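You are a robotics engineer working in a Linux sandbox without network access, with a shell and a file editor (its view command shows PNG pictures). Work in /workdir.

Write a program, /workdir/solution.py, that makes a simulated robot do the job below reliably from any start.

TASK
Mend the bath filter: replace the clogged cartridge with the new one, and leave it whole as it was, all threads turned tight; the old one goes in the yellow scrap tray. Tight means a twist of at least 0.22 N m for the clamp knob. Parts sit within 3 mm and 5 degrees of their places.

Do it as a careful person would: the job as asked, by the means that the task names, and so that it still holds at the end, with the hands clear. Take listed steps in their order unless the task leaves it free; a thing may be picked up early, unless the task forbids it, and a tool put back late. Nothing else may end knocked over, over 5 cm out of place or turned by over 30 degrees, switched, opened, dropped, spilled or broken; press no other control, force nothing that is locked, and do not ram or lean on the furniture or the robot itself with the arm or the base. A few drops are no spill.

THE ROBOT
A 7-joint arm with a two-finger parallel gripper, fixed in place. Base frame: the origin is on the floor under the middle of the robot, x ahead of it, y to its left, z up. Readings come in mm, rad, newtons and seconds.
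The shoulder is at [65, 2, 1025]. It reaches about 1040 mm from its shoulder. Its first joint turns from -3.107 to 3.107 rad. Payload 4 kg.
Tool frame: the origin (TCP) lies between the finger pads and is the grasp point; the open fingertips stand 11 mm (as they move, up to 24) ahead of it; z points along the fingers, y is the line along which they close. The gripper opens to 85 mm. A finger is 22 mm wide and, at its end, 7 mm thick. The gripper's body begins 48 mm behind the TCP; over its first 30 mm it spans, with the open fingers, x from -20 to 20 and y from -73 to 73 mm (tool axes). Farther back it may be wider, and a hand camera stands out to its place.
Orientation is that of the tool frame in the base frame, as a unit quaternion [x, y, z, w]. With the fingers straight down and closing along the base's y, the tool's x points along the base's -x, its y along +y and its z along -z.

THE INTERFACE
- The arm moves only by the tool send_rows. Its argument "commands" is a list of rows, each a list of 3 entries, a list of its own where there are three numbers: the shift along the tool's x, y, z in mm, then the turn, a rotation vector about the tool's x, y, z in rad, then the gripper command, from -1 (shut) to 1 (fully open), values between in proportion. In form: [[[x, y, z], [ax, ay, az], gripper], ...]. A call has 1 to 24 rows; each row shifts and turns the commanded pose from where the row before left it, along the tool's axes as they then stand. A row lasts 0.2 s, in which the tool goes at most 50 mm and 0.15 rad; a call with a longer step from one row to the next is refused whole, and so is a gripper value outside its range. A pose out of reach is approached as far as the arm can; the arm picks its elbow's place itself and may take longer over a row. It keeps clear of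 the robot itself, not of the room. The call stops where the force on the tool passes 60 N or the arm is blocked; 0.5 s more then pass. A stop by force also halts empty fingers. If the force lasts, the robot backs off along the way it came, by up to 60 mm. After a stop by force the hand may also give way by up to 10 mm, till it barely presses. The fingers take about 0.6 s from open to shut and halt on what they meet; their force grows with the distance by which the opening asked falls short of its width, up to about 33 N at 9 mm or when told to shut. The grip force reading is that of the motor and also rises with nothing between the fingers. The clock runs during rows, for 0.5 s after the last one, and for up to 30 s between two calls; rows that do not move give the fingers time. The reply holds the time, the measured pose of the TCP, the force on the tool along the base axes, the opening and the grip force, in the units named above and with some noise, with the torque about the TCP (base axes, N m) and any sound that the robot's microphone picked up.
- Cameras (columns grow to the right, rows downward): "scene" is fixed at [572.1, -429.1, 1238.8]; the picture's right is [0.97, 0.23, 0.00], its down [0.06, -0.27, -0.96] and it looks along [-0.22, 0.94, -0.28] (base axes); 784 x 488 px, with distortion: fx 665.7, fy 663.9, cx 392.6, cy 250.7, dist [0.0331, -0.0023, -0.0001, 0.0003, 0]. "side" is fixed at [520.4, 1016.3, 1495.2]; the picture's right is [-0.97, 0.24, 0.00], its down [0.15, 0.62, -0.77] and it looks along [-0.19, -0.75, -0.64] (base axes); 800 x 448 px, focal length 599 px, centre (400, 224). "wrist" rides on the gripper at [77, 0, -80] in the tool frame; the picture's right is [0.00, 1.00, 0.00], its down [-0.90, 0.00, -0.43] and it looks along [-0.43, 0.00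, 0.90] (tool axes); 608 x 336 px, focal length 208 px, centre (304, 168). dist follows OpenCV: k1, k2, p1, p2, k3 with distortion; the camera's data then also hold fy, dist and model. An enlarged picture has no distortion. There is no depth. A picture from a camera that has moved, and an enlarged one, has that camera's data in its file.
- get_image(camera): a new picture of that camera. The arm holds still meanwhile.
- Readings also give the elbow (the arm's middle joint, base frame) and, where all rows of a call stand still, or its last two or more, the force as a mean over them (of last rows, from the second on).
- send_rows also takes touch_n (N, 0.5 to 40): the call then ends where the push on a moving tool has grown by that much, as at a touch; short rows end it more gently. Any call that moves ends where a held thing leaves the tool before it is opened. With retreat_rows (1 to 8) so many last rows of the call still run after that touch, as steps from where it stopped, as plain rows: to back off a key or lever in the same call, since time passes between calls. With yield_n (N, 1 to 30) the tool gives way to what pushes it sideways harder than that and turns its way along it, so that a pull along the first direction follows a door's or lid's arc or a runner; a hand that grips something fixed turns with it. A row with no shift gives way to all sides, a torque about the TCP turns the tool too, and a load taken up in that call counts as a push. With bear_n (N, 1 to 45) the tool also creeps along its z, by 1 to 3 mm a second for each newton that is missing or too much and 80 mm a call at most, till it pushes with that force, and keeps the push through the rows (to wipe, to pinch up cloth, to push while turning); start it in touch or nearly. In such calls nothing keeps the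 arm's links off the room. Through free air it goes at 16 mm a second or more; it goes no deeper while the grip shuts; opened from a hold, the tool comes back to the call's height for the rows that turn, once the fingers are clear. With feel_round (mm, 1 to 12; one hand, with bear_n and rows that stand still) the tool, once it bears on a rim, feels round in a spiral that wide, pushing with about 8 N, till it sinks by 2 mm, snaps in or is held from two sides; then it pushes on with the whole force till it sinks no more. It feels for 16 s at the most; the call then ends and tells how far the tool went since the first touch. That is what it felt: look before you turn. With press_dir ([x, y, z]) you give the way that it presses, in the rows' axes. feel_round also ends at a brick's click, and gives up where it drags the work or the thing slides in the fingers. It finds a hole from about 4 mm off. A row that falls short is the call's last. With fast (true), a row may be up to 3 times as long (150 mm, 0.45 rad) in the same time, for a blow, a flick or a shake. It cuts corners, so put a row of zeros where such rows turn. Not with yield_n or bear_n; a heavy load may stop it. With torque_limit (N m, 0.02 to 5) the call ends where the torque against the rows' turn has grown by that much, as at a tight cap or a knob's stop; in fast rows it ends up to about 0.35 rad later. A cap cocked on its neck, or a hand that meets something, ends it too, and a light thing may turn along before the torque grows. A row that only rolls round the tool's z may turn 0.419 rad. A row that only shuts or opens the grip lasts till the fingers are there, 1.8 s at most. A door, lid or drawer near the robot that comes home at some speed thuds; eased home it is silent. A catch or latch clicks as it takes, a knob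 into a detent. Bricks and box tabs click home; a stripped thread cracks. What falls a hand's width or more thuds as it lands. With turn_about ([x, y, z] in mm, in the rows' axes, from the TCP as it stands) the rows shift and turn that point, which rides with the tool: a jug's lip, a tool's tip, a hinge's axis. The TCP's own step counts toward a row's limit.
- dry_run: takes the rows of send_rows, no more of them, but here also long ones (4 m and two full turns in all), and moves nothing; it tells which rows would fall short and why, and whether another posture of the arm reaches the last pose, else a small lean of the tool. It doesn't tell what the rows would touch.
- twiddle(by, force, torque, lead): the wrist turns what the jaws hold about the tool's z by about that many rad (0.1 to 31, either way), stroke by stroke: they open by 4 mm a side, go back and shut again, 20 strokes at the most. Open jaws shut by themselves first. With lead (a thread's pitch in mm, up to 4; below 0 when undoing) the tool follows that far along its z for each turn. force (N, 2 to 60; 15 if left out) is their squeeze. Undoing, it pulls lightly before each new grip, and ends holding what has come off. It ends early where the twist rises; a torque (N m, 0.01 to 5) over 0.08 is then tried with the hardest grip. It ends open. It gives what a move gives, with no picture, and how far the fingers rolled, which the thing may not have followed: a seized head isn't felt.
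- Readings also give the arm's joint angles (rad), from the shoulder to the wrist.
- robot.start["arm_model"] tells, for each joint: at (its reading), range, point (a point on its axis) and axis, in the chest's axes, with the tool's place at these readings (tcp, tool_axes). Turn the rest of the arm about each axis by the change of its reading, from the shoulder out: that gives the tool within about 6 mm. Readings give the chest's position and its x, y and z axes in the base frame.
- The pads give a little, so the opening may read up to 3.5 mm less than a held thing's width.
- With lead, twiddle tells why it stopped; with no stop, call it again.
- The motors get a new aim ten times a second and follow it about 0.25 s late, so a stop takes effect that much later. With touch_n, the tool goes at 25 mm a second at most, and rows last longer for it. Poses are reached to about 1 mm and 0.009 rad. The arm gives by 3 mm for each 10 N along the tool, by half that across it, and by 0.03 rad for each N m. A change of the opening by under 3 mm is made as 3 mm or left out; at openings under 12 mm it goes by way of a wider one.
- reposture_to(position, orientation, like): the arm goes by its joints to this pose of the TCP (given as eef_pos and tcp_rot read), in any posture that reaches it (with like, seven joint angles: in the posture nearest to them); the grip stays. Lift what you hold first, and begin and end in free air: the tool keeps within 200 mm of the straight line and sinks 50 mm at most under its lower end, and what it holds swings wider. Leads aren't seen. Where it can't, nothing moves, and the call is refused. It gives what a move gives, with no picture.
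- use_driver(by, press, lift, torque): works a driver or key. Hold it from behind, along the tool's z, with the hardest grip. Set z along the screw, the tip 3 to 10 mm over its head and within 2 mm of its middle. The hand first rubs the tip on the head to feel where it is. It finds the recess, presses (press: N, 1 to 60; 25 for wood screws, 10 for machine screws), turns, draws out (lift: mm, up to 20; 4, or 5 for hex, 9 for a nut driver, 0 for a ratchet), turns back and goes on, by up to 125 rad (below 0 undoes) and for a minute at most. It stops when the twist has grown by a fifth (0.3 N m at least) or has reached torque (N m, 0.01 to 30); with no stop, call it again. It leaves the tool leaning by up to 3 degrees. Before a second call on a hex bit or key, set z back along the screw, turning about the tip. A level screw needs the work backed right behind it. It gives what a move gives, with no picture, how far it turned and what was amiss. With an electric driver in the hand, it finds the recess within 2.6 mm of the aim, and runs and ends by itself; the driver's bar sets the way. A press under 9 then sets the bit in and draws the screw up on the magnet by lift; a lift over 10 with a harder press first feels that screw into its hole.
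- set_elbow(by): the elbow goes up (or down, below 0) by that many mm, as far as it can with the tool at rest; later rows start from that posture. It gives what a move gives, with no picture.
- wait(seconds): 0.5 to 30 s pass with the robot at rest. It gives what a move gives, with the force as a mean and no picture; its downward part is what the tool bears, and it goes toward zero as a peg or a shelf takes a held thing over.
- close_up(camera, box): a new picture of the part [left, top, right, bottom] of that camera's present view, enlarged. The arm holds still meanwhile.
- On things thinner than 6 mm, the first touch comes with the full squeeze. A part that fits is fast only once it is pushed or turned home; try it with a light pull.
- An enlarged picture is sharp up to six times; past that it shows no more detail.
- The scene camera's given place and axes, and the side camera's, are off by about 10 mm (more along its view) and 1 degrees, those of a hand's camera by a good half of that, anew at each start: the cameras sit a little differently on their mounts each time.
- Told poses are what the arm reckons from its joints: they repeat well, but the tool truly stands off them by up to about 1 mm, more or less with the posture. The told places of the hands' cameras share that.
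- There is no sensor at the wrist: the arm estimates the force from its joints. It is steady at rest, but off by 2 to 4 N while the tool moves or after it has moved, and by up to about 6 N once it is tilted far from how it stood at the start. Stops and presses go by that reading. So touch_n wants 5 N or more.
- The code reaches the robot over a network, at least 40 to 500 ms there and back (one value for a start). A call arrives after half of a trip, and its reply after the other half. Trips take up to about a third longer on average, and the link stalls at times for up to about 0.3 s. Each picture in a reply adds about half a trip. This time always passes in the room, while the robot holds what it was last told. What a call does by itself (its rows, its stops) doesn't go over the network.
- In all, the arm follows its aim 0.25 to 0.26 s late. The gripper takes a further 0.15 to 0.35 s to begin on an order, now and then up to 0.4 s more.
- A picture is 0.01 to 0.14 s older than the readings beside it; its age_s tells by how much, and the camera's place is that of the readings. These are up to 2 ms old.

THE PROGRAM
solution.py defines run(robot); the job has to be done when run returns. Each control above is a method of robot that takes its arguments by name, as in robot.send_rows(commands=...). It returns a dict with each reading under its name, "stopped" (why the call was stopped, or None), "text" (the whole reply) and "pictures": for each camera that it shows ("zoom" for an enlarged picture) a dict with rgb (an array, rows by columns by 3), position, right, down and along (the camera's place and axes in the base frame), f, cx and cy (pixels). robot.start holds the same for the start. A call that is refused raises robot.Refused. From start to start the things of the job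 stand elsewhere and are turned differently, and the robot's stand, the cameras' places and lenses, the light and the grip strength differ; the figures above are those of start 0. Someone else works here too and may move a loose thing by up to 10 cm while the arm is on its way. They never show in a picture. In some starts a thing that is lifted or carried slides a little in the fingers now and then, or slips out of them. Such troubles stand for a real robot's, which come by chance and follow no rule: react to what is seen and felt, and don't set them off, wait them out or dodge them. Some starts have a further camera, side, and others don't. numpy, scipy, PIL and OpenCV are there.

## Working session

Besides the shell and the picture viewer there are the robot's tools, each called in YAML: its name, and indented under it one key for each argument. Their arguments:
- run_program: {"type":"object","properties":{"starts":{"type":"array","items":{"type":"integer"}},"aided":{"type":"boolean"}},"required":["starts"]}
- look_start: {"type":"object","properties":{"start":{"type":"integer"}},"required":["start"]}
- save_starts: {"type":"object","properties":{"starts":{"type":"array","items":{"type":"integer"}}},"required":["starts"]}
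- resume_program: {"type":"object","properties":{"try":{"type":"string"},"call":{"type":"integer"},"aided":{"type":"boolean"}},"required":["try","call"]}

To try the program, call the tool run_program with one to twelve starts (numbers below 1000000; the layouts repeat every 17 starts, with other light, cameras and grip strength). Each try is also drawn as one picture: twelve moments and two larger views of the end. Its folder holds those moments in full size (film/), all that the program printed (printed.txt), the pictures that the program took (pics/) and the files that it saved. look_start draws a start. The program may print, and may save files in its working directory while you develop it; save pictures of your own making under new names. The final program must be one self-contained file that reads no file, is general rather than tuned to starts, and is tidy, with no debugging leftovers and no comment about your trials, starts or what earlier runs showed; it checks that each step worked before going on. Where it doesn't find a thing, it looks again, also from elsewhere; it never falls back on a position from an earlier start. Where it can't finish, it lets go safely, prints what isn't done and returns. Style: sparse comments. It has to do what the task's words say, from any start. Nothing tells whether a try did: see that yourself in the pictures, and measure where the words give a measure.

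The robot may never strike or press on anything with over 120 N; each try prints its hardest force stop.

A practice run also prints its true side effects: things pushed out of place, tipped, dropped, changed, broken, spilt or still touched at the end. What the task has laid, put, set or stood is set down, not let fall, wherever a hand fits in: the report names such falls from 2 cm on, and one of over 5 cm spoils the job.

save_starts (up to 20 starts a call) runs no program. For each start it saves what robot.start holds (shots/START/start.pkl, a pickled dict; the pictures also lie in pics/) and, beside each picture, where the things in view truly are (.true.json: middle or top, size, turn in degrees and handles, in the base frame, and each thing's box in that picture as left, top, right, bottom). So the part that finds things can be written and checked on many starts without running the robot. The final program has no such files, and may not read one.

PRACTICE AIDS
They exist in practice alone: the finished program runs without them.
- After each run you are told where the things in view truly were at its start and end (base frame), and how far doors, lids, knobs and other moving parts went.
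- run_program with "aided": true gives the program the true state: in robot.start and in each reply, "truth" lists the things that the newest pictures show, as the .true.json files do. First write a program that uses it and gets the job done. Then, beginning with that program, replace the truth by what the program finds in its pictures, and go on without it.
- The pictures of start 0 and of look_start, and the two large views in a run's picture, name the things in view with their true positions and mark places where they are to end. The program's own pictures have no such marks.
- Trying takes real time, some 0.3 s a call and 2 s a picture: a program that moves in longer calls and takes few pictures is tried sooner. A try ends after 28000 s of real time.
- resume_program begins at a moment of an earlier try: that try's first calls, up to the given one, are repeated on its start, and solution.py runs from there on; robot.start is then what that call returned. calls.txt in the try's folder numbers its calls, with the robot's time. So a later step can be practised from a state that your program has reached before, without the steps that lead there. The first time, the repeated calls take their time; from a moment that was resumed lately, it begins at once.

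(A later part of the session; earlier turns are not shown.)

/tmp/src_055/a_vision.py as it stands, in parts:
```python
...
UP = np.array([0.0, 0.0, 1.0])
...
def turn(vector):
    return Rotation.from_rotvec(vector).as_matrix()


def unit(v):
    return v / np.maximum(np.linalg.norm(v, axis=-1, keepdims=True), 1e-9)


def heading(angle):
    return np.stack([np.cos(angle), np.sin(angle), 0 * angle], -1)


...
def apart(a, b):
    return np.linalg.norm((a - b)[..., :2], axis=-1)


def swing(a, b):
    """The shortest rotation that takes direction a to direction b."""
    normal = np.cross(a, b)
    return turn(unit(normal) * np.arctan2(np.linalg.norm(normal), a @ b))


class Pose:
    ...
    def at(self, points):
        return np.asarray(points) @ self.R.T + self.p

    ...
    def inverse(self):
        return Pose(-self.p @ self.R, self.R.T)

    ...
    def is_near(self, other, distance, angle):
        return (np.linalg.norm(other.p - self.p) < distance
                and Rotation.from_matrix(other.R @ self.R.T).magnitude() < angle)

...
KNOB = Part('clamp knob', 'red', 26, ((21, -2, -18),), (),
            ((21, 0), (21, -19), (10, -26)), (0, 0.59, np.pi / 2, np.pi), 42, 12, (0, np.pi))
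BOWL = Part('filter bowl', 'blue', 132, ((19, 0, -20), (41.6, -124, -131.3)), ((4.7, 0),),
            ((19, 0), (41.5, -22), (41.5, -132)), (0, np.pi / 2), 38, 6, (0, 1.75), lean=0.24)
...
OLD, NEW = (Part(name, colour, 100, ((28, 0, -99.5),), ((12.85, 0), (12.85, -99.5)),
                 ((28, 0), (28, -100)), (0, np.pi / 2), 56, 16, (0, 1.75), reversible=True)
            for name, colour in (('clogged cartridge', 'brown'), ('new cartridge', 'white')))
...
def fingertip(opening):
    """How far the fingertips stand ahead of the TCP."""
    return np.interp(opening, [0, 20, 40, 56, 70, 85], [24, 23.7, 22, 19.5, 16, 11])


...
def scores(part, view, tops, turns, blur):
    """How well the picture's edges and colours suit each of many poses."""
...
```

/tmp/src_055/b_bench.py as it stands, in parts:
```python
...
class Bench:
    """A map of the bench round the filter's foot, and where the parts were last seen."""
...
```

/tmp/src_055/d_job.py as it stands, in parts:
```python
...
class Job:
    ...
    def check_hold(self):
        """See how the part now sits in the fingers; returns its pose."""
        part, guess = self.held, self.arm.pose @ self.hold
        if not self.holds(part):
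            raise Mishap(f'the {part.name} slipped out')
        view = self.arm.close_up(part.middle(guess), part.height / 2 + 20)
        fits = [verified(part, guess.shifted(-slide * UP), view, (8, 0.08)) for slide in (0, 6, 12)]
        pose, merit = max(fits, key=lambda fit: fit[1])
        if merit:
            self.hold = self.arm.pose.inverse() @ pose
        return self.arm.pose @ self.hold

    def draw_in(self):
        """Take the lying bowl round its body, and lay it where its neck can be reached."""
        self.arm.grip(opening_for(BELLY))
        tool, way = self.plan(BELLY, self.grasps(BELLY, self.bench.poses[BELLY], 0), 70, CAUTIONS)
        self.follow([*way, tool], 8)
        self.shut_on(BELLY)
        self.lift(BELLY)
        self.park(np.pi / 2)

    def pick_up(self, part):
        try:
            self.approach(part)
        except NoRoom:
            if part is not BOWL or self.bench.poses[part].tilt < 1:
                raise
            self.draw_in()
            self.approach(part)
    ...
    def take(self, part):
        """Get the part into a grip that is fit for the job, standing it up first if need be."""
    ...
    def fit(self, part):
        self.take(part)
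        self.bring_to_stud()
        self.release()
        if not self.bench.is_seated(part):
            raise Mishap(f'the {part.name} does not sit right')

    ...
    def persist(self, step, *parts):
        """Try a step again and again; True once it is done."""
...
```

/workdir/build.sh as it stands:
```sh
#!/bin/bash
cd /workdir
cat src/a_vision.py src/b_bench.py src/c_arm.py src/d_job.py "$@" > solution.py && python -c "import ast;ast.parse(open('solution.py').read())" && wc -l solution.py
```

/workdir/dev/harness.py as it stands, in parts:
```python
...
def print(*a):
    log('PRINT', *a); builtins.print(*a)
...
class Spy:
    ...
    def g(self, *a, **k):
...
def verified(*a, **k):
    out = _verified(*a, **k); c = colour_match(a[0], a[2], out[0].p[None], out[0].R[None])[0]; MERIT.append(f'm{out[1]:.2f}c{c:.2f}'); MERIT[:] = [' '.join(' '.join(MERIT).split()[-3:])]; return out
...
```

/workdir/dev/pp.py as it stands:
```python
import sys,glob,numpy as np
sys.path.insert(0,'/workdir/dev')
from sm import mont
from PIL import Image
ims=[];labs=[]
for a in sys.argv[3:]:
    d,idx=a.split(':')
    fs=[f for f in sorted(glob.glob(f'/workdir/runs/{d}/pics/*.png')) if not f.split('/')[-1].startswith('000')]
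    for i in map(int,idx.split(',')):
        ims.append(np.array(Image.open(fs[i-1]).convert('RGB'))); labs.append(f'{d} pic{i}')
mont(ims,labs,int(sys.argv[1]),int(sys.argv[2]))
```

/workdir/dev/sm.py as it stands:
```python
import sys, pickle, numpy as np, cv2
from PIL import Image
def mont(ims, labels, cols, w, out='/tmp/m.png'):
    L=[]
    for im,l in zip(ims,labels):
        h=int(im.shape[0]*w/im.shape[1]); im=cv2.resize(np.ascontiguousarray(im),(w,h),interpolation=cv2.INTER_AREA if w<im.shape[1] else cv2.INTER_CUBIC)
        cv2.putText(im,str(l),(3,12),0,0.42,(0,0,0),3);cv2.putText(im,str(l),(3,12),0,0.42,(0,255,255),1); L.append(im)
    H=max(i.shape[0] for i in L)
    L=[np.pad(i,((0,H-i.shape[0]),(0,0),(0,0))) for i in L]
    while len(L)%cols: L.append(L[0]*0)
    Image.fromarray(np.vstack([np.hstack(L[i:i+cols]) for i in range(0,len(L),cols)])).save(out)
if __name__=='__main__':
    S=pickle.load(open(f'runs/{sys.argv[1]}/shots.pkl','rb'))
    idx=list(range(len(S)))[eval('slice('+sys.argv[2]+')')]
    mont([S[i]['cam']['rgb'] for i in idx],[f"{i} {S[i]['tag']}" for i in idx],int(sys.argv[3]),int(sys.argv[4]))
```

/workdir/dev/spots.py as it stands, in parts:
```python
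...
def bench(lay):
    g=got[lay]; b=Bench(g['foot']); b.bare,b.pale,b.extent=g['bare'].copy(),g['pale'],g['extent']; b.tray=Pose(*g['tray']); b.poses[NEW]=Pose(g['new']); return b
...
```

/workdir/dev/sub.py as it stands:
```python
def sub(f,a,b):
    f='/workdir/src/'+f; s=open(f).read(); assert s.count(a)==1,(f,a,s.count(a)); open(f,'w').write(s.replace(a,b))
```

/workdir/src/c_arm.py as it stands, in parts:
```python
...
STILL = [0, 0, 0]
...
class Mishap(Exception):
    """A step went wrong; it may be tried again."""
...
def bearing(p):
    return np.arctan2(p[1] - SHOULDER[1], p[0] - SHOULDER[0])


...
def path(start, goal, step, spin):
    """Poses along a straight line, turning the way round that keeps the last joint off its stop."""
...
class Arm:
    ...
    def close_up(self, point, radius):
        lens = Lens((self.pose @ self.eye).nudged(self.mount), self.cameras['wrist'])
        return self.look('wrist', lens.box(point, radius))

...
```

```bash
cd /workdir; sed -n 770,826p runs/056_start1424/log.txt | cut -c1-220 | grep -v "^   #.* send"; sed -n 844,903p runs/056_start1424/log.txt | cut -c1-220 | grep -v "^   #.* send"; cat dev/resume.py | head -40
```

```text
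 !! bring_to_stud test drop
 !! fit test drop
PRINT Mishap: test drop.
recover filter bowl
locate filter bowl [552.8, 440.4, 1095.3]
   #494 repo 0 {'position': [523.0494392762167, 413.6623086894084, 1132.4172431793106]} t 638.9 [522.9, 413.7, 1132.0] F [0.1, 0.0, -0.9] -0.1 o 56.9 0.0 j [0.8, 0.5, 0.2, 1.0, -0.1, 1.3, 0.1] e 1395 
   #496 pic125 {'camera': 'wrist'}
   #497 pic126 {'camera': 'wrist', 'box': [205, 0, 385, 99]}
 -> spot filter bowl P[718.8, 610.8, 804.6]/91.1 ERR [6.5, -2.2, 1.8] tilt 90 yaw 128.0 m0.00c1.00 m0.55c1.00 m0.00c1.00
fit filter bowl
take filter bowl
approach filter bowl
   #499 dry every row is in reach
   #502 pic127 {'camera': 'wrist', 'box': [139, 69, 467, 251]}
 -> inspect filter bowl P[712.7, 611.4, 804.6]/90.9 ERR [0.1, -1.2, 1.6] tilt 90 yaw 128.0 m0.55c1.00 m0.00c1.00 m0.64c0.98
   #505 pic128 {'camera': 'wrist', 'box': [139, 69, 467, 251]}
 -> inspect filter bowl P[713.0, 611.8, 800.2]/92.1 ERR [0.3, -0.8, -1.4] tilt 90 yaw 128.0 m0.00c1.00 m0.64c0.98 m0.65c0.96
   #507 pic129 {'camera': 'wrist', 'box': [62, 0, 539, 263]}
 -> inspect filter bowl P[712.8, 611.8, 804.7]/90.4 ERR [0.1, -0.7, 1.2] tilt 90 yaw 128.0 m0.64c0.98 m0.65c0.96 m0.53c0.88
lift filter bowl
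   #510 pic130 {'camera': 'wrist', 'box': [65, 0, 534, 259]}
 -> check_hold filter bowl P[714.9, 612.7, 788.2]/95.5 ERR [1.3, -0.3, -8.6] tilt 90 yaw 127.0 m0.00c0.99 m0.00c0.99 m0.61c0.99
secure
   #512 pic131 {'camera': 'wrist', 'box': [84, 12, 519, 252]}
 -> check_hold filter bowl P[715.5, 612.6, 814.4]/94.7 ERR [2.0, 0.7, -6.2] tilt 87 yaw 142.0 m0.56c0.94 m0.48c0.77 m0.48c0.78
park
carry ([384.83, 666.32, 762.42] [536.83, 574.32, 762.42] [772.83, 194.32, 762.42]) 35 (P[0.0, 0.0, 132.0]/0.0 P[66.0, 0.4, 41.5]/90.0) 0.00
   #513 dry every row is in reach
secure
   #515 pic132 {'camera': 'wrist', 'box': [85, 11, 518, 251]}
 -> check_hold filter bowl P[716.6, 610.7, 1011.9]/94.5 ERR [20.1, 16.6, 36.1] tilt 35 yaw -140.0 m0.00c1.00 m0.00c1.00 m0.00c1.00
 -> carry filter bowl P[384.8, 666.3, 894.4]/0.0 ERR [24.8, -26.7, -63.6] tilt 58 yaw 132.0
   #523 pic133 {'camera': 'wrist', 'box': [85, 11, 518, 251]}
 -> check_hold filter bowl P[385.1, 666.6, 930.5]/0.2 ERR [25.0, -26.3, -27.5] tilt 58 yaw 132.0 m0.00c1.00 m0.00c1.00 m0.00c0.79
   #525 pic134 {'camera': 'wrist', 'box': [85, 11, 518, 251]}
PRINT Mishap: the filter bowl did not stay put.
recover filter bowl
locate filter bowl [384.82, 666.83, 887.71]
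   #540 repo 0 {'position': [346.77867234989105, 587.7480514766846, 1132.4172431793106]} t 699.5 [347.1, 587.8, 1132.8] F [0.5, 0.2, -0.1] -0.1 o 56.9 0.0 j [1.2, 0.6, 0.1, 0.8, -0.1, 1.4, 0.1] e 1373 
   #543 pic137 {'camera': 'wrist'}
   #544 pic138 {'camera': 'wrist', 'box': [216, 66, 387, 160]}
 -> spot filter bowl P[444.1, 649.6, 804.7]/88.7 ERR [3.4, 0.2, 3.2] tilt 90 yaw 43.0 m0.80c1.00 m0.72c1.00 m0.00c0.85
fit filter bowl
take filter bowl
approach filter bowl
   #546 dry every row is in reach
   #549 pic139 {'camera': 'wrist', 'box': [140, 68, 467, 249]}
 -> inspect filter bowl P[442.2, 648.4, 801.4]/90.5 ERR [1.3, -1.3, 2.1] tilt 90 yaw 43.0 m0.72c1.00 m0.00c0.85 m0.65c1.00
   #551 pic140 {'camera': 'wrist', 'box': [137, 66, 467, 249]}
 -> inspect filter bowl P[442.0, 648.4, 801.1]/90.7 ERR [1.0, -1.3, 1.9] tilt 90 yaw 43.0 m0.00c0.85 m0.65c1.00 m0.65c1.00
   #553 pic141 {'camera': 'wrist', 'box': [62, 0, 543, 265]}
 -> inspect filter bowl P[442.7, 648.7, 799.8]/91.0 ERR [1.6, -1.1, 0.9] tilt 90 yaw 43.0 m0.65c1.00 m0.65c1.00 m0.75c1.00
lift filter bowl
   #557 pic142 {'camera': 'wrist', 'box': [61, 0, 542, 265]}
 -> check_hold filter bowl P[440.8, 647.6, 802.6]/89.7 ERR [1.6, -1.4, 2.2] tilt 90 yaw 43.0 m0.64c1.00 m0.60c0.96 m0.57c0.99
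secure
   #559 pic143 {'camera': 'wrist', 'box': [58, 0, 544, 268]}
 -> check_hold filter bowl P[440.4, 647.2, 827.3]/89.4 ERR [1.2, -1.8, 2.6] tilt 90 yaw 43.0 m0.68c1.00 m0.67c1.00 m0.00c0.99
park
carry ([384.83, 666.32, 762.42] [536.83, 574.32, 762.42] [772.83, 194.32, 762.42]) 35 (P[0.0, 0.0, 132.0]/0.0 P[63.2, 19.2, 41.5]/90.0) 0.00
   #560 dry every row is in reach
secure
   #562 pic144 {'camera': 'wrist', 'box': [59, 0, 544, 268]}
 -> check_hold filter bowl P[440.0, 645.9, 1019.8]/89.3 ERR [0.7, -2.1, 2.1] tilt 90 yaw 43.0 m0.67c1.00 m0.66c0.99 m0.66c0.99
 -> carry filter bowl P[384.8, 666.3, 894.4]/0.0 ERR [19.8, -24.7, -41.6] tilt 29 yaw -125.0
   #571 pic145 {'camera': 'wrist', 'box': [58, 0, 544, 268]}
 -> check_hold filter bowl P[385.2, 666.1, 930.8]/0.5 ERR [21.2, -24.4, -5.2] tilt 29 yaw -125.0 m0.00c1.00 m0.00c1.00 m0.00c0.89


def run(robot):
    spy = Spy(robot)
    job = Job(spy); b = job.bench = Bench(np.array(FOOT)); job.arm.mount = np.array(MOUNT); job.arm.gains = np.array(GAINS)
    b.poses.update(POSES)
    across = heading(bearing(b.foot) + np.pi / 2); trays = []
    for side in (0, 230, -230):
        job.travel(station(b.foot + side * across)); view = job.arm.look(); b.note(view); trays.append(b.find_tray(view, b.foot, 550))
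    b.tray = max(trays, key=lambda f: f[1])[0]
    job.locate(KNOB, b.tray.p)
    try: job.persist(job.put_aside, KNOB)
    except Exception: builtins.print(traceback.format_exc()[-800:])
```

```bash
cd /workdir; sed -n 170,425p src/a_vision.py
```

```text
def ramp(x, low, high):
    return np.clip((x - low) / (high - low), 0, 1).astype(np.float32)


def fingertip(opening):
    """How far the fingertips stand ahead of the TCP."""
    return np.interp(opening, [0, 20, 40, 56, 70, 85], [24, 23.7, 22, 19.5, 16, 11])


class Lens:
    def __init__(self, camera, picture):
        self.camera, self.f = camera, picture['f']
        self.centre, self.size = np.array([picture['cx'], picture['cy']]), np.array(picture['rgb'].shape[1::-1])

    def project(self, points, camera=None):
        q = (camera or self.camera).local(points)
        return q[..., :2] / np.maximum(q[..., 2:], 1) * self.f + self.centre - 0.5

    def at_depth(self, pixel, depth):
        return self.camera.at(np.r_[(pixel + 0.5 - self.centre) / self.f, 1] * depth)

    def scale(self, points):
        """Pixels per mm."""
        return self.f / np.maximum(self.camera.local(points)[..., 2], 1)

    def frames(self, pixels):
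        return np.all((pixels > 2) & (pixels < self.size - 3), -1)

    def box(self, point, radius):
        """The part of the picture that shows a ball round the point."""
        half = self.size / 2 * np.clip(2 * radius * self.scale(point) / self.size[1], 1 / 6, 0.98)
        middle = np.clip(self.project(point), half, self.size - half)
        return [int(x) for x in np.r_[middle - half, middle + half]]


def camera_of(picture):
    axes = np.array([picture['right'], picture['down'], picture['along']]).T
    return Pose(picture['position'], Rotation.from_matrix(axes).as_matrix())


class View(Lens):
    """A picture with its camera; for the wrist camera also the hand that is in it."""

    def __init__(self, picture, mount=np.zeros(6), gains=1.0, hand=None, opening=85.0):
        self.told = camera_of(picture)
        super().__init__(self.told.nudged(mount), picture)
        self.hand, self.opening = hand, opening
        self.rgb = cv2.GaussianBlur(np.float32(np.minimum(gains * picture['rgb'], 255)), (0, 0), 1.0)
        r, g, b = cv2.split(np.log(self.rgb + 10))
        self.light, self.green, self.warm = (r + g + b) / 3, g - (r + b) / 2, r - b

    def shows(self, points):
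        """Which points are in the picture and not behind a finger."""
        inside = self.frames(self.project(points))
        if self.hand is not None:
            eye, q = self.hand.local(self.camera.p), self.hand.local(points)
            for x in (12, 4, -4, -12):
                share = (eye[0] - x) / np.maximum(eye[0] - q[..., 0], 1e-3)
                back = fingertip(self.opening) + 2 - (eye[2] + share * (q[..., 2] - eye[2]))
                out = abs(eye[1] + share * (q[..., 1] - eye[1])) - self.opening / 2
                inside &= ~((share < 1) & (back > 0) & (out > -1) & (out < 10 + 0.6 * back))
        return inside

    def likeness(self, colour):
        green, warm = self.green, self.warm
        if colour == 'red':
            return ramp(-green, 0.08, 0.2) * ramp(warm, 0.15, 0.35)
        if colour == 'blue':
            return ramp(-warm, 0.15, 0.35)
        if colour == 'yellow':
            return ramp(green, 0.2, 0.35) * ramp(warm, 0.6, 0.9)
        if colour == 'brown':
            return ramp(warm, 0.25, 0.4) * ramp(green, -0.06, -0.02) * ramp(-green, -0.25, -0.17)
        grey = ramp(-abs(green + 0.01), -0.07, -0.04) * ramp(-abs(warm - 0.03), -0.25, -0.15)
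        return grey * ramp(self.light, 4.2, 4.9)

    def contrast(self, colour):
        """Channels in which the edges of a thing of that colour stand out, against the local brightness."""
        mix = {'red': [[0.8, -0.8, 0], [0, 0, 0], [0, 0, 0]],
               'blue': [[0.2, 0.2, 0.2], [-1.2, 0, 1.2], [0, 0, 0]],
               'brown': [[0.33, 0.33, 0.33], [-1, 2, -1], [1, 0, -1]],
               'white': [[0.33, 0.33, 0.33], [-2, 4, -2], [0.7, 0, -0.7]]}[colour]
        return cv2.merge([*cv2.split(self.rgb @ np.float32(mix).T), self.rgb.mean(-1) + 10])


# ---------------------------------------------------------------- fitting parts to pictures

def normals_at(view, points, tangents):
    d = unit(view.project(points + 0.2 * tangents) - view.project(points))
    return np.stack([d[..., 1], -d[..., 0]], -1)


def knob_edges(pose, view):
    """The knob's outermost points in each direction; side-on, they are spread along its straight edges."""
    normals = heading(np.linspace(0, 2 * np.pi, 121))[:, :2]
    points = KNOB_POINTS[np.argmax(view.project(pose.at(KNOB_POINTS)) @ normals.T, 0)]
    if abs(unit(view.camera.p - pose.p) @ pose.axis) > 0.5:
        return points[1:], normals[1:]
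    along = np.r_[0, np.cumsum(np.linalg.norm(np.diff(view.project(pose.at(points)), axis=0), axis=1))]
    even = np.linspace(0, along[-1], 121)[1:]
    return np.stack([np.interp(even, along, c) for c in points.T], -1), normals[np.searchsorted(along, even)]


def expected_edges(part, pose, view):
    if part is KNOB:
        points, normals = knob_edges(pose, view)
    else:
        points, tangents, seen = (a[0] for a in outline(part, pose.local(view.camera.p)[None], 72))
        points = points[seen]
        normals = normals_at(view, pose.at(points), tangents[seen] @ pose.R.T)
    shown = view.shows(pose.at(points))
    return points[shown], normals[shown]


def nearest_edges(image, pixels, normals, span):
    """The offset along each normal of the best edge within span pixels, and its strength."""
    steps = np.arange(-np.ceil(span) - 2, np.ceil(span) + 3)
    across = normals[:, ::-1] * [1, -1]
    line = pixels[:, None] + steps[:, None] * normals[:, None]
    profile = np.mean([sample(image, line + k * across[:, None]) for k in (-1.5, 0, 1.5)], 0)
    slope = np.linalg.norm(profile[:, 2:, :3] - profile[:, :-2, :3], axis=-1) / profile[..., 3].mean(1)[:, None]
    left, mid, right = slope[:, :-2], slope[:, 1:-1], slope[:, 2:]
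    merit = np.sqrt(np.minimum(mid, 0.4)) * np.exp(-(steps[2:-2] / span) ** 2) * ((mid >= left) & (mid > right))
    best = np.arange(len(pixels)), merit.argmax(1)
    peak = (right - left)[best] / np.maximum(2 * (2 * mid - left - right)[best], 1e-6)
    return steps[2:-2][best[1]] + np.clip(peak, -0.5, 0.5), ramp(mid[best], 0.015, 0.08) * (merit[best] > 0)


def refine(part, pose, views, slack=(20, 0.3), spans=(5, 3, 1.5, 0.8, 0.6), calibrate=False):
    """Fit the pose to the edges in the views; slack is how far (mm, rad) it may stray from the guess.

    Returns the pose, the share of its outline that lies on edges, and the camera's mounting error.
    """
    images = [view.contrast(part.colour) for view in views]
    spin, mount = 1 if part is KNOB else 1e-4, [10] * 3 + [0.02] * 3 if calibrate else []
    prior = np.array([slack[0]] * 3 + [slack[1]] * 2 + [spin] + mount)
    x, share, stiffness = np.zeros(len(prior)), 0.0, np.diag(3 / prior ** 2)
    if part is KNOB and abs(pose.axis[2]) < 0.3:    # on its rim, the knob's size tells little about its range
        sight = unit(pose.local(views[0].camera.p))
        stiffness[:3, :3] += 100 * np.outer(sight, sight)
    for span in spans:
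        now, found = pose.nudged(x), []
        for view, image in zip(views, images):
            if calibrate:
                view.camera = view.told.nudged(x[6:])
            points, normals = expected_edges(part, now, view)
            if len(points) < 12:
                return pose, 0.0, x[6:]
            pixels, scale = view.project(now.at(points)), float(view.scale(now.p))
            offsets, strength = nearest_edges(image, pixels, normals, max(span * scale, 2))
            tolerance = max(span * scale / 3, 0.6)
            found.append((view, points, normals, np.sum(pixels * normals, 1) + offsets, strength, tolerance))

        def misses(x):
            moved = pose.nudged(x)
            return [(np.sum(view.project(moved.at(points), view.told.nudged(x[6:]) if calibrate else None)
                            * normals, 1) - target) / tolerance
                    for view, points, normals, target, _, tolerance in found]

        strengths = np.concatenate([f[4] for f in found])
        for _ in range(4):
            miss = np.concatenate(misses(x))
            weight = strengths / (1 + miss ** 2)
            J = np.stack([(np.concatenate(misses(x + 1e-4 * e)) - miss) / 1e-4 for e in np.eye(len(x))], 1)
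            x = x - np.linalg.solve(J.T * weight @ J + stiffness, J.T * weight @ miss + stiffness @ x)
        share = np.mean(strengths * (abs(np.concatenate(misses(x))) < 1.5))
    return pose.nudged(x), share, x[6:]


def colour_match(part, view, tops, turns):
    """How well the picture's colours suit each of many poses; the knob's dark boss tells its two faces apart."""
    radius, top, bottom = part.drums[0]
    ring = heading(np.linspace(0, 2 * np.pi, 8, endpoint=False))
    body = np.vstack([0.72 * radius * ring + (top + share * (bottom - top)) * UP for share in (0.02, 0.3, 0.85)])
    points = body @ turns.transpose(0, 2, 1) + tops[:, None]
    likeness, weight = view.likeness(part.colour), view.shows(points)
    alike, light = (sample(image, view.project(points)) for image in (likeness, view.light))
    if part is KNOB:    # glare on its glossy top says little against it
        weight = weight * (1 - 0.85 * ramp(light, 5.0, 5.25) * (1 - alike))
    match = np.sum(alike * weight, 1) / np.maximum(weight.sum(1), 8)
    if part is not KNOB:
        return match
    boss = 6.5 * ring - 24 * UP
    sight = (view.camera.p - tops[:, None]) @ turns - boss
    hidden = (sight[..., 2] > 0) & (apart(boss * sight[..., 2:], -6 * sight) < radius * sight[..., 2])
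    pixels = view.project(boss @ turns.transpose(0, 2, 1) + tops[:, None])
    darker = np.median(light, 1)[:, None] - sample(view.light, pixels)
    red = sample(likeness, pixels)
    return match * np.sqrt(np.where(hidden, red, (1 - red) * ramp(darker, -0.4, 0)).mean(1))


def scores(part, view, tops, turns, blur):
    """How well the picture's edges and colours suit each of many poses."""
    sigma = max(0.7, blur * float(view.scale(tops.mean(0))))
    image = cv2.GaussianBlur(view.contrast(part.colour), (0, 0), sigma)
    dy, dx = (d[..., :3] * (2 + 2 * sigma) / image[..., 3:] for d in np.gradient(image, axis=(0, 1)))
    tensor = cv2.merge([np.sum(a * b, -1) for a, b in ((dx, dx), (dx, dy), (dy, dy))])
    result = []
    for i in range(0, len(tops), 2000):
        p, R = tops[i:i + 2000, None], turns[i:i + 2000].transpose(0, 2, 1)
        points, tangents, seen = outline(part, ((view.camera.p - p) @ R.transpose(0, 2, 1))[:, 0], 24)
        points = points @ R + p
        pixels = view.project(points)
        nx, ny = np.moveaxis(normals_at(view, points, tangents @ R), -1, 0)
        xx, xy, yy = np.moveaxis(sample(tensor, pixels), -1, 0)
        across = np.maximum(xx * nx * nx + 2 * xy * nx * ny + yy * ny * ny, 0)
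        edge = ramp(np.sqrt(across), 0.03, 0.3) * (across / (xx + yy + 1e-6)) ** 2 * view.frames(pixels)
        colour = colour_match(part, view, tops[i:i + 2000], turns[i:i + 2000])
        result.append(np.sum(edge * seen, 1) / seen.sum(1) * colour ** 2)
    return np.concatenate(result)


def verified(part, pose, view, slack=(20, 0.2), span=5):
    """The refined pose and its merit, which is 0 if the picture doesn't bear it out."""
    spins = (0, 0.35, -0.35) if part is KNOB else (0,)
    pose, share, _ = max((refine(part, pose.nudged([0, 0, 0, 0, 0, spin]), [view], slack, (span, 3, 1.5, 0.8, 0.6))
                          for spin in spins), key=lambda fit: fit[1])
    colour = colour_match(part, view, pose.p[None], pose.R[None])[0]
    return pose, share * colour * (share > 0.5 and colour > 0.5)


def search(part, view, near, radius, floors, tilts, possible):
    """The best pose of the part at rest on any of the floors within the radius (or None), and its merit."""
    depth = (part.drums[0][1] + part.drums[0][2]) / 2
    steps = np.arange(-radius, radius + 1, 4.0)
    grid = np.stack(np.meshgrid(steps, steps, [0]), -1).reshape(-1, 3)
    grid = grid[np.linalg.norm(grid, axis=1) <= radius] + near * [1, 1, 0]
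    side = int(part.radius * view.scale(np.r_[near[:2], floors[0] + 30])) | 1
    patches = cv2.blur(view.likeness(part.colour), (side, side))
    ways = np.radians(np.arange(0, 180 if part.reversible else 360, 4 if part is BOWL else 12))
    tops, turns = [], []
    for floor in floors:
        for tilt in tilts:
            middles = grid + (floor + part.rise(tilt) + depth * np.cos(tilt)) * UP
            pixels = view.project(middles)
            middles = middles[(sample(patches, pixels) > 0.3) & view.frames(pixels)]
            for way in ways if 0 < tilt < 3 else [0.0]:
                R = turn(way * UP) @ turn([0, tilt, 0])
                found = middles - depth * R[:, 2]
                tops.append(found[possible(found - part.height / 2 * R[:, 2], floor)])
                turns.append(np.broadcast_to(R, (len(tops[-1]), 3, 3)))
    tops, turns = np.concatenate(tops), np.concatenate(turns)
    rating = scores(part, view, tops, turns, 2.0) if len(tops) else np.zeros(1)
    best, merit, least = None, 0, max(0.06, 0.4 * rating.max())
    for _ in range(8):
        i = rating.argmax()
        if rating[i] < least:
            break
        pose, value = verified(part, Pose(tops[i], turns[i]), view, (4, 0.15), 4)
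        value *= np.mean(view.frames(view.project(pose.at(part.hull())))) ** 2
        if value > merit + 0.02:
            best, merit = pose, value
        rating[(np.linalg.norm(tops - tops[i], axis=1) < 12) & (turns[:, :, 2] @ turns[i, :, 2] > 0.85)] = 0
    return best, merit
```

```bash
cd /workdir; python - <<'E'
import sys; sys.path.insert(0,'dev')
from sub import sub
sub('d_job.py', """        if merit:
            self.hold = self.arm.pose.inverse() @ pose
        return self.arm.pose @ self.hold
""", """        if merit:
            self.hold = self.arm.pose.inverse() @ pose
        elif self.bench.poses[part].tilt > 0.15:
            self.check_swing()
        return self.arm.pose @ self.hold

    def check_swing(self):
        \"\"\"A part that was picked up lying may have swung down between the pads.\"\"\"
        part, tool = self.held, self.arm.pose
        pads = Pose([0, 0, fingertip(part.width) - 8])
        view = self.arm.close_up(tool.at(pads.p), part.height)
        guesses = [tool @ Pose(pads.p, turn([0, angle, 0])) @ pads.inverse() @ self.hold
                   for angle in np.linspace(-1.6, 1.6, 55)]
        rating = scores(part, view, np.array([g.p for g in guesses]), np.array([g.R for g in guesses]), 3.0)
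        pose, merit = max((verified(part, guesses[i], view, (8, 0.1)) for i in np.argsort(-rating)[:5]),
                          key=lambda fit: fit[1])
        if merit and not pose.is_near(tool @ self.hold, np.inf, 0.15):
            self.hold = self.first_hold = tool.inverse() @ pose
            raise Mishap(f'the {part.name} swung in the fingers')
""")
E
grep -n "FOOT\|TRAY" runs/056_start1424/log.txt | cut -c1-200; grep -n "inspect clamp knob" runs/056_start1424/log.txt | awk -F: '$1<770' | tail -1 | cut -c1-200;  grep -n "inspect clogged" runs/056_start1424/log.txt | awk -F: '$1<770' | tail -1 | cut -c1-200; sed -n 505,516p runs/056_start1424/calls.txt; cat runs/056_start1424/pics/$(ls runs/056_start1424/pics | grep json | sed -n 131p)
```

```text
41:FOOT [636.8, 310.3, 762.4] mount [1.156, -2.22, 1.717, 0.001, 0.001, 0.01] gains [1.034, 1.0, 1.014] ERR [0.8, -0.7, 2.4] tilt 0 yaw -45.0
66:TRAY P[416.8, 494.3, 762.4]/0.0 {'name': 'yellow scrap tray', 'top': [418.0, 492.0, 764.0], 'size': [144.0, 134.0], 'yaw': -40.0}
274: -> inspect clamp knob P[305.3, 615.0, 788.7]/0.8 ERR [0.4, -0.9, 2.7] tilt 0 yaw -96.0 m0.97c1.00 m0.54c1.00 m1.00c1.00
670: -> inspect clogged cartridge P[420.0, 494.5, 867.4]/0.7 ERR [3.7, -0.3, 3.4] tilt 0 yaw -19.0 m0.53c0.97 m0.96c0.99 m1.00c1.00
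505 654.5 s close_up
506 658.0 s send_rows
507 658.1 s close_up
508 659.0 s send_rows
509 661.3 s send_rows
510 661.5 s close_up
511 663.4 s send_rows
512 663.6 s close_up
513 664.0 s dry_run
514 665.9 s send_rows
515 666.0 s close_up
516 668.2 s send_rows
{"position": [704.3, 603.6, 989.2], "right": [0.6262, -0.7797, -0.0071], "down": [-0.7334, -0.5859, -0.3448], "along": [0.2647, 0.2212, -0.9386], "f": 384.5, "cx": 305.8, "cy": 182.8, "age_s": 0.048}
```

```bash
cd /workdir; cat > dev/mid.py <<'E'


def run(robot):
    spy = Spy(robot)
    spy.start = spy.get_image(camera='wrist')
    job = Job(spy); b = job.bench = Bench(np.array(FOOT)); job.arm.mount = np.array(MOUNT); job.arm.gains = np.array(GAINS)
    b.poses.update(POSES); b.tray = TRAY
    d = apart(b.points, b.foot)
    b.bare[:] = (d > 105) & (apart(b.points, SPOT) < 110); b.extent[:] = d < 500
    job.arm.command = -1.0
    tool = job.arm.pose
    axis = unit(np.cross(UP, tool.R[:, 1])); axis *= np.sign(axis @ heading(bearing(tool.p))) * OUTWARD
    pose = Pose(TOP, swing(UP, axis))
    b.poses[BOWL] = Pose(ORIGIN, pose.R)
    job.held, job.hold = BOWL, tool.inverse() @ pose
    job.first_hold = job.hold
    def step(part):
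        if job.held: job.check_hold()
        job.take(part)
    try: print(job.persist(step, BOWL))
    except Exception: builtins.print(traceback.format_exc()[-800:])
E
cat > /tmp/m1424.py <<'E'
FOOT, MOUNT, GAINS = [636.8, 310.3, 762.4], [1.156, -2.22, 1.717, 0.001, 0.001, 0.01], [1.034, 1.0, 1.014]
POSES = {KNOB: Pose([305.3, 615.0, 788.7]), OLD: Pose([420.0, 494.5, 867.4]), NEW: Pose([636.8, 310.3, 906.4])}
TRAY = Pose([416.8, 494.3, 762.4], turn(np.radians(-40) * UP))
SPOT, OUTWARD, TOP, ORIGIN = np.array([400, 666, 762.]), -1, [716.6, 610.7, 1011.9], [712.8, 611.8, 804.7]
E
cat > /tmp/m1420.py <<'E'
FOOT, MOUNT, GAINS = [494.6, 241.1, 759.6], [-0.292, -0.553, 8.799, -0.011, -0.009, 0.006], [1.0, 1.038, 1.055]
POSES = {KNOB: Pose([370.6, 496.6, 785.9]), NEW: Pose([685, 103, 860])}
TRAY = Pose([278.6, 341.1, 759.6], turn(np.radians(-83) * UP))
SPOT, OUTWARD, TOP, ORIGIN = np.array([330, 610, 760.]), 1, [562.7, 523.3, 966.5], [574.8, 533.6, 802.0]
E
./build.sh dev/harness.py dev/mid.py /tmp/m1424.py
```

```text
1526 solution.py
```

resume_program:
  try: "056_start1424"
  call: 515
  aided: true

```text
start 1424: the program crashed; ended at 666 s after 1 calls; force stops 0; side effects: bf bowl is still touched; picture: runs/057_start1424/film.png
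truly, at the start (base frame, mm): new cartridge middle [785.0, 202.0, 810.0], turned 177.0 degrees; filter bowl middle [636.0, 311.0, 862.0], turned -45.0 degrees; clamp knob middle [636.0, 311.0, 941.0], turned -45.0 degrees; clogged cartridge middle [636.0, 311.0, 854.0], turned -45.0 degrees; yellow scrap tray top [418.0, 492.0, 764.0], turned -40.0 degrees; yellow scrap tray middle [418.0, 492.0, 777.0], turned -40.0 degrees; filter base middle [636.0, 311.0, 850.0], turned -45.0 degrees
truly, at the end (base frame, mm): new cartridge middle [636.0, 312.0, 854.0], turned -170.0 degrees; filter bowl middle [747.0, 635.0, 980.0], turned -140.0 degrees; clamp knob middle [305.0, 616.0, 773.0], turned -96.0 degrees; clogged cartridge middle [414.0, 492.0, 814.0], turned -20.0 degrees; yellow scrap tray top [411.0, 487.0, 764.0], turned -43.0 degrees; stained cotton rag middle [818.0, 555.0, 763.0], its own corners [[574.0, 527.0, 767.0], [832.0, 327.0, 764.0], [1042.0, 577.0, 765.0], [783.0, 777.0, 763.0]], 100% lying open; filter base middle [636.0, 311.0, 850.0], turned -45.0 degrees; yellow scrap tray middle [411.0, 487.0, 777.0], turned -43.0 degrees; sponge middle [919.0, 311.0, 776.0]
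Traceback (most recent call last):
  File "solution.py", line 1507, in run
    job = Job(spy); b = job.bench = Bench(np.array(FOOT)); job.arm.mount = np.array(MOUNT); job.arm.gains = np.array(GAINS)
  File "solution.py", line 828, in __init__
    self.arm, self.bench = Arm(robot), None
                           ~~~^^^^^^^
  File "solution.py", line 667, in __init__
    self.eye = self.pose.inverse() @ camera_of(self.cameras['wrist'])
               ^^^^^^^^^
  File "solution.py", line 672, in pose
    return Pose(self.reading['eef_pos'], Rotation.from_quat(self.reading['tcp_rot']).as_matrix())
                ~~~~~~~~~~~~^^^^^^^^^^^
KeyError: 'eef_pos'
```

```bash
cd /workdir; python - <<'E'
s=open('dev/mid.py').read()
s=s.replace("spy.start = spy.get_image(camera='wrist')","spy.start = dict(spy.send_rows(commands=[[STILL, STILL, -1]])); spy.start['pictures'] = spy.get_image(camera='wrist')['pictures']")
open('dev/mid.py','w').write(s)
E
./build.sh dev/harness.py dev/mid.py /tmp/m1424.py
```

```text
1526 solution.py
```

resume_program:
  try: "056_start1424"
  call: 515
  aided: true

```text
start 1424: the program ran to its end; ended at 778 s after 101 calls; force stops 0; side effects: bf bowl is still touched; picture: runs/058_start1424/film.png
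truly, at the start (base frame, mm): new cartridge middle [785.0, 202.0, 810.0], turned 177.0 degrees; filter bowl middle [636.0, 311.0, 862.0], turned -45.0 degrees; clamp knob middle [636.0, 311.0, 941.0], turned -45.0 degrees; clogged cartridge middle [636.0, 311.0, 854.0], turned -45.0 degrees; yellow scrap tray top [418.0, 492.0, 764.0], turned -40.0 degrees; yellow scrap tray middle [418.0, 492.0, 777.0], turned -40.0 degrees; filter base middle [636.0, 311.0, 850.0], turned -45.0 degrees
truly, at the end (base frame, mm): new cartridge middle [636.0, 312.0, 854.0], turned -170.0 degrees; filter bowl middle [375.0, 675.0, 851.0], turned -51.0 degrees; clamp knob middle [305.0, 616.0, 773.0], turned -96.0 degrees; clogged cartridge middle [414.0, 492.0, 814.0], turned -20.0 degrees; yellow scrap tray top [411.0, 487.0, 764.0], turned -43.0 degrees; yellow scrap tray middle [411.0, 487.0, 777.0], turned -43.0 degrees; steel strip middle [311.0, 871.0, 761.0], turned 102.0 degrees; steel strip middle [325.0, 890.0, 761.0], turned 109.0 degrees; steel strip middle [345.0, 917.0, 761.0], turned 115.0 degrees; steel strip middle [290.0, 905.0, 761.0], turned 94.0 degrees; steel strip middle [417.0, 921.0, 761.0], turned 37.0 degrees; steel strip middle [273.0, 928.0, 761.0], turned 81.0 degrees; steel strip middle [429.0, 960.0, 761.0], turned 23.0 degrees; steel strip middle [396.0, 983.0, 761.0], turned 39.0 degrees; steel strip middle [435.0, 985.0, 761.0], turned 27.0 degrees; steel strip middle [432.0, 1044.0, 761.0], turned -3.0 degrees
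Mishap: the filter bowl did not stay put.
solution.py:378: RuntimeWarning: invalid value encountered in divide
  result.append(np.sum(edge * seen, 1) / seen.sum(1) * colour ** 2)
True
```

```bash
cd /workdir; cut -c1-230 runs/058_start1424/log.txt | head -80
```

```text
BASE ([636.0, 311.0, 850.0], -45.0)
   #1 send 1  t 667.7 [708.3, 606.0, 1040.6] F [-2.2, 0.0, -1.7] -0.19 o 36.4 30.8 j [0.8, 1.0, 0.2, 0.6, -0.1, 0.8, -0.1] e 1256 
   #2 pic1 {'camera': 'wrist'}
   #3 pic2 {'camera': 'wrist', 'box': [96, 23, 509, 251]}
   #4 pic3 {'camera': 'wrist', 'box': [3, 6, 599, 336]}
 -> check_hold filter bowl P[716.6, 610.7, 1011.9]/90.0 ERR [21.2, 15.9, 32.9] tilt 35 yaw -140.0 m0.00c1.00 m0.00c1.00 m0.00c1.00
take filter bowl
park
carry ([384.8, 666.3, 762.4] [444.8, 650.3, 762.4]) 35 (P[0.0, 0.0, 132.0]/0.0 P[-51.2, -41.6, 41.5]/90.0) 0.00
   #5 dry every row is in reach
   #6 send 3  t 670.2 [627.0, 577.0, 1039.1] F [0.0, -0.4, -4.5] 0.14 o 36.4 31.2 j [0.9, 1.0, 0.4, 0.4, -0.1, 1.3, -0.4] e 1247 
   #7 send 3  t 671.4 [538.0, 527.4, 1042.4] F [-1.1, 1.2, -3.5] 0.0 o 36.4 30.7 j [1.0, 0.9, 0.4, 0.4, -0.1, 1.6, -0.7] e 1272 
   #8 send 3  t 672.9 [462.0, 503.6, 1039.8] F [0.4, 0.5, -4.2] 0.03 o 36.4 30.7 j [1.0, 0.9, 0.3, 0.4, -0.2, 1.8, -0.9] e 1274 
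   #9 send 3  t 674.2 [409.8, 518.5, 1041.8] F [1.6, 1.8, -3.3] 0.0 o 36.4 30.6 j [0.9, 0.9, 0.2, 0.4, -0.4, 1.9, -1.2] e 1274 
   #10 send 3  t 675.6 [390.7, 569.5, 1040.2] F [0.4, 1.5, -3.9] -0.03 o 36.0 30.8 j [0.8, 1.0, 0.1, 0.4, -0.6, 1.8, -1.5] e 1258 
   #11 send 3  t 677.1 [403.2, 644.8, 1039.9] F [-1.9, 0.6, -3.5] -0.32 o 36.0 30.8 j [0.8, 1.1, 0.0, 0.4, -0.8, 1.6, -1.7] e 1233 
   #12 send 6 {'touch_n': 12} t 681.8 [404.1, 645.3, 938.5] F [0.3, -0.2, -3.0] -0.07 o 36.0 31.2 j [0.8, 1.1, 0.0, 0.7, -0.8, 1.4, -1.5] e 1225 
 -> carry filter bowl P[384.8, 666.3, 894.4]/0.0 ERR [18.8, -24.7, -58.6] tilt 52 yaw 130.0
   #13 pic4 {'camera': 'wrist', 'box': [96, 23, 509, 251]}
   #14 pic5 {'camera': 'wrist', 'box': [3, 6, 599, 336]}
 -> check_hold filter bowl P[385.0, 666.7, 929.0]/0.2 ERR [19.2, -24.4, -25.0] tilt 52 yaw 130.0 m0.00c1.00 m0.00c1.00 m0.00c1.00
   #15 send 2 {'touch_n': 8} t 684.1 [404.0, 645.4, 915.3] F [-1.4, -1.0, -3.6] -0.24 o 36.0 30.4 j [0.8, 1.1, 0.0, 0.8, -0.8, 1.3, -1.4] e 1220 
   #16 pic6 {'camera': 'wrist', 'box': [96, 23, 509, 251]}
   #17 pic7 {'camera': 'wrist', 'box': [3, 6, 599, 336]}
 -> check_hold filter bowl P[385.1, 667.1, 905.9]/0.1 ERR [19.1, -23.8, -25.1] tilt 53 yaw 129.0 m0.00c1.00 m0.00c1.00 m0.00c1.00
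   #18 send 1  t 685.8 [404.3, 644.4, 916.9] F [-0.9, -0.1, -4.7] -0.27 o 36.0 31.0 j [0.8, 1.1, 0.0, 0.8, -0.8, 1.3, -1.4] e 1223 
   #19 send 1  t 686.7 [403.1, 645.1, 916.0] F [-0.5, 0.0, -3.8] -0.17 o 36.0 31.2 j [0.8, 1.1, 0.0, 0.8, -0.8, 1.3, -1.4] e 1222 
touch_down P[384.8, 666.3, 894.4]/0.0 5
   #20 send 1 {'touch_n': 6} t 688.1 [404.1, 644.1, 897.0] F [0.4, 0.1, -4.2] 0.01 o 36.0 31.3 j [0.8, 1.1, 0.0, 0.8, -0.8, 1.3, -1.4] e 1216 
   #21 pic8 {'camera': 'wrist', 'box': [96, 23, 509, 251]}
   #22 pic9 {'camera': 'wrist', 'box': [3, 6, 599, 336]}
 -> check_hold filter bowl P[385.2, 665.8, 887.6]/0.1 ERR [19.2, -24.1, -24.4] tilt 53 yaw 129.0 m0.00c1.00 m0.00c1.00 m0.00c1.00
 -> touch_down filter bowl True 
release
   #23 send 1  t 690.0 [404.1, 644.1, 897.5] F [0.6, 0.6, -2.5] 0.01 o 56.9 0.1 j [0.8, 1.1, 0.0, 0.8, -0.8, 1.3, -1.4] e 1216 
   #24 send 3  t 691.2 [403.8, 644.0, 938.2] F [-0.6, 1.8, -2.5] -0.21 o 56.9 0.0 j [0.8, 1.1, 0.0, 0.7, -0.8, 1.3, -1.5] e 1230 
   #25 pic10 {'camera': 'wrist', 'box': [113, 0, 491, 208]}
 -> inspect filter bowl None  m0.00c1.00 m0.00c1.00 m0.00c0.10
 !! release the filter bowl did not stay put
 !! park the filter bowl did not stay put
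 !! take the filter bowl did not stay put
PRINT Mishap: the filter bowl did not stay put.
recover filter bowl
locate filter bowl [385.2, 665.76, 887.62]
   #26 send 1  t 692.5 [403.8, 644.9, 961.6] F [-1.5, -0.1, -1.5] -0.26 o 56.9 0.0 j [0.8, 1.0, 0.0, 0.7, -0.8, 1.4, -1.5] e 1234 
   #27 send 3  t 694.0 [369.5, 604.4, 991.7] F [0.5, 1.1, -1.2] -0.05 o 56.9 0.1 j [0.9, 1.1, 0.1, 0.4, -0.6, 1.7, -1.5] e 1222 
   #28 send 3  t 695.4 [337.2, 561.0, 1019.5] F [-0.5, 1.0, -2.3] -0.03 o 56.9 0.0 j [1.0, 1.0, 0.1, 0.4, -0.5, 1.9, -1.2] e 1251 
   #29 send 3  t 696.6 [331.8, 541.7, 1046.2] F [0.8, 1.2, -1.0] -0.13 o 56.9 0.1 j [1.1, 0.9, 0.2, 0.4, -0.3, 1.9, -0.9] e 1279 
   #30 send 3  t 697.9 [339.4, 552.5, 1076.1] F [1.4, -1.7, -2.8] -0.02 o 56.9 0.0 j [1.1, 0.9, 0.2, 0.4, -0.2, 1.9, -0.6] e 1294 
   #31 send 3  t 699.3 [352.4, 589.3, 1104.0] F [0.5, 0.9, -0.7] -0.01 o 56.9 0.1 j [1.2, 0.8, 0.2, 0.4, -0.1, 1.7, -0.3] e 1311 
   #32 send 3  t 700.6 [347.1, 587.6, 1132.5] F [0.4, 0.2, -0.6] -0.09 o 56.9 0.0 j [1.2, 0.6, 0.2, 0.8, -0.1, 1.4, 0.1] e 1375 
   #33 send 1  t 701.4 [347.1, 587.5, 1131.5] F [0.9, 0.1, 0.2] 0.0 o 56.9 0.1 j [1.2, 0.6, 0.2, 0.8, -0.1, 1.4, 0.1] e 1373 
   #34 repo 0 {'position': [347.4148904580905, 587.4415680898861, 1132.4]} t 702.3 [346.9, 587.5, 1132.0] F [0.9, 0.0, 0.2] 0.01 o 56.9 0.0 j [1.2, 0.6, 0.2, 0.8, -0.1, 1.4, 0.1] e 1373 
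   #35 send 1  t 703.2 [347.8, 587.8, 1133.2] F [1.6, -0.3, -0.3] 0.02 o 56.9 0.0 j [1.2, 0.6, 0.2, 0.8, -0.1, 1.4, 0.1] e 1374 
   #36 send 1  t 704.5 [348.4, 587.5, 1132.9] F [1.0, -0.2, -0.5] 0.0 o 85.3 0.1 j [1.2, 0.6, 0.2, 0.8, -0.1, 1.4, 0.1] e 1374 
   #37 pic11 {'camera': 'wrist'}
   #38 pic12 {'camera': 'wrist', 'box': [213, 79, 383, 173]}
 -> spot filter bowl P[424.4, 624.5, 804.3]/89.1 ERR [3.0, -0.2, 3.2] tilt 90 yaw 40.0 m0.67c1.00 m0.00c1.00 m0.00c0.95
take filter bowl
approach filter bowl
   #39 send 1  t 707.1 [348.3, 587.7, 1132.8] F [0.8, 0.0, -0.7] -0.03 o 57.2 0.0 j [1.2, 0.6, 0.2, 0.8, -0.1, 1.4, 0.1] e 1374 
   #40 dry every row is in reach
   #41 send 9  t 710.1 [429.0, 619.6, 962.3] F [-0.4, 0.1, -2.9] -0.09 o 57.2 0.0 j [0.7, 1.1, -0.4, 0.6, -0.4, 1.4, 1.5] e 1224 
   #42 send 5 {'touch_n': 12} t 714.1 [427.6, 619.7, 879.3] F [-0.2, -0.4, -1.5] -0.14 o 57.2 0.1 j [0.6, 1.1, -0.4, 0.8, -0.4, 1.2, 1.6] e 1200 
   #43 pic13 {'camera': 'wrist', 'box': [136, 63, 468, 246]}
 -> inspect filter bowl P[423.0, 623.8, 804.7]/88.9 ERR [1.4, -1.0, 3.4] tilt 90 yaw 40.0 m0.00c1.00 m0.00c0.95 m0.64c1.00
   #44 send 1  t 715.2 [426.8, 618.9, 879.1] F [0.1, 0.9, -2.8] -0.06 o 57.2 0.0 j [0.6, 1.1, -0.4, 0.8, -0.4, 1.2, 1.6] e 1202 
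   #45 send 1  t 716.1 [426.8, 618.9, 879.6] F [0.3, 1.1, -2.7] -0.1 o 57.2 0.0 j [0.6, 1.2, -0.4, 0.7, -0.4, 1.2, 1.6] e 1199 
   #46 pic14 {'camera': 'wrist', 'box': [137, 62, 467, 245]}
 -> inspect filter bowl P[423.1, 623.5, 804.3]/89.0 ERR [1.6, -1.2, 3.1] tilt 90 yaw 40.0 m0.00c0.95 m0.64c1.00 m0.66c1.00
   #47 send 4 {'touch_n': 8} t 719.6 [426.7, 619.2, 814.9] F [0.4, 1.0, -3.3] 0.03 o 57.2 0.2 j [0.6, 1.2, -0.4, 0.8, -0.4, 1.1, 1.7] e 1168 
   #48 pic15 {'camera': 'wrist', 'box': [58, 0, 542, 266]}
 -> inspect filter bowl P[423.5, 623.6, 805.1]/88.7 ERR [1.8, -1.3, 3.6] tilt 90 yaw 40.0 m0.64c1.00 m0.66c1.00 m0.66c1.00
   #49 send 1  t 720.7 [428.0, 618.5, 816.2] F [0.3, 0.8, -2.8] -0.19 o 57.2 0.0 j [0.6, 1.2, -0.4, 0.8, -0.4, 1.1, 1.7] e 1172 
   #50 send 1  t 721.6 [427.6, 618.5, 816.0] F [0.0, 1.3, -3.2] -0.15 o 57.2 0.0 j [0.6, 1.2, -0.4, 0.8, -0.4, 1.1, 1.7] e 1170 
   #51 send 1  t 723.4 [427.1, 618.4, 816.2] F [-0.4, 1.1, -2.9] -0.21 o 36.4 30.8 j [0.6, 1.2, -0.4, 0.8, -0.4, 1.1, 1.7] e 1170 
lift filter bowl
   #52 pic16 {'camera': 'wrist', 'box': [60, 0, 541, 266]}
 -> check_hold filter bowl P[423.4, 623.5, 805.8]/88.5 ERR [2.6, -1.4, 4.1] tilt 90 yaw 39.0 m0.70c1.00 m0.67c0.99 m0.00c1.00
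   #53 send 2  t 724.7 [426.9, 617.7, 840.8] F [-0.9, 0.1, -4.1] -0.4 o 36.4 30.3 j [0.6, 1.2, -0.4, 0.8, -0.4, 1.1, 1.6] e 1184 
```

```bash
cd /workdir; python dev/pp.py 2 608 058_start1424:3,5
```

```text
(no output)
```

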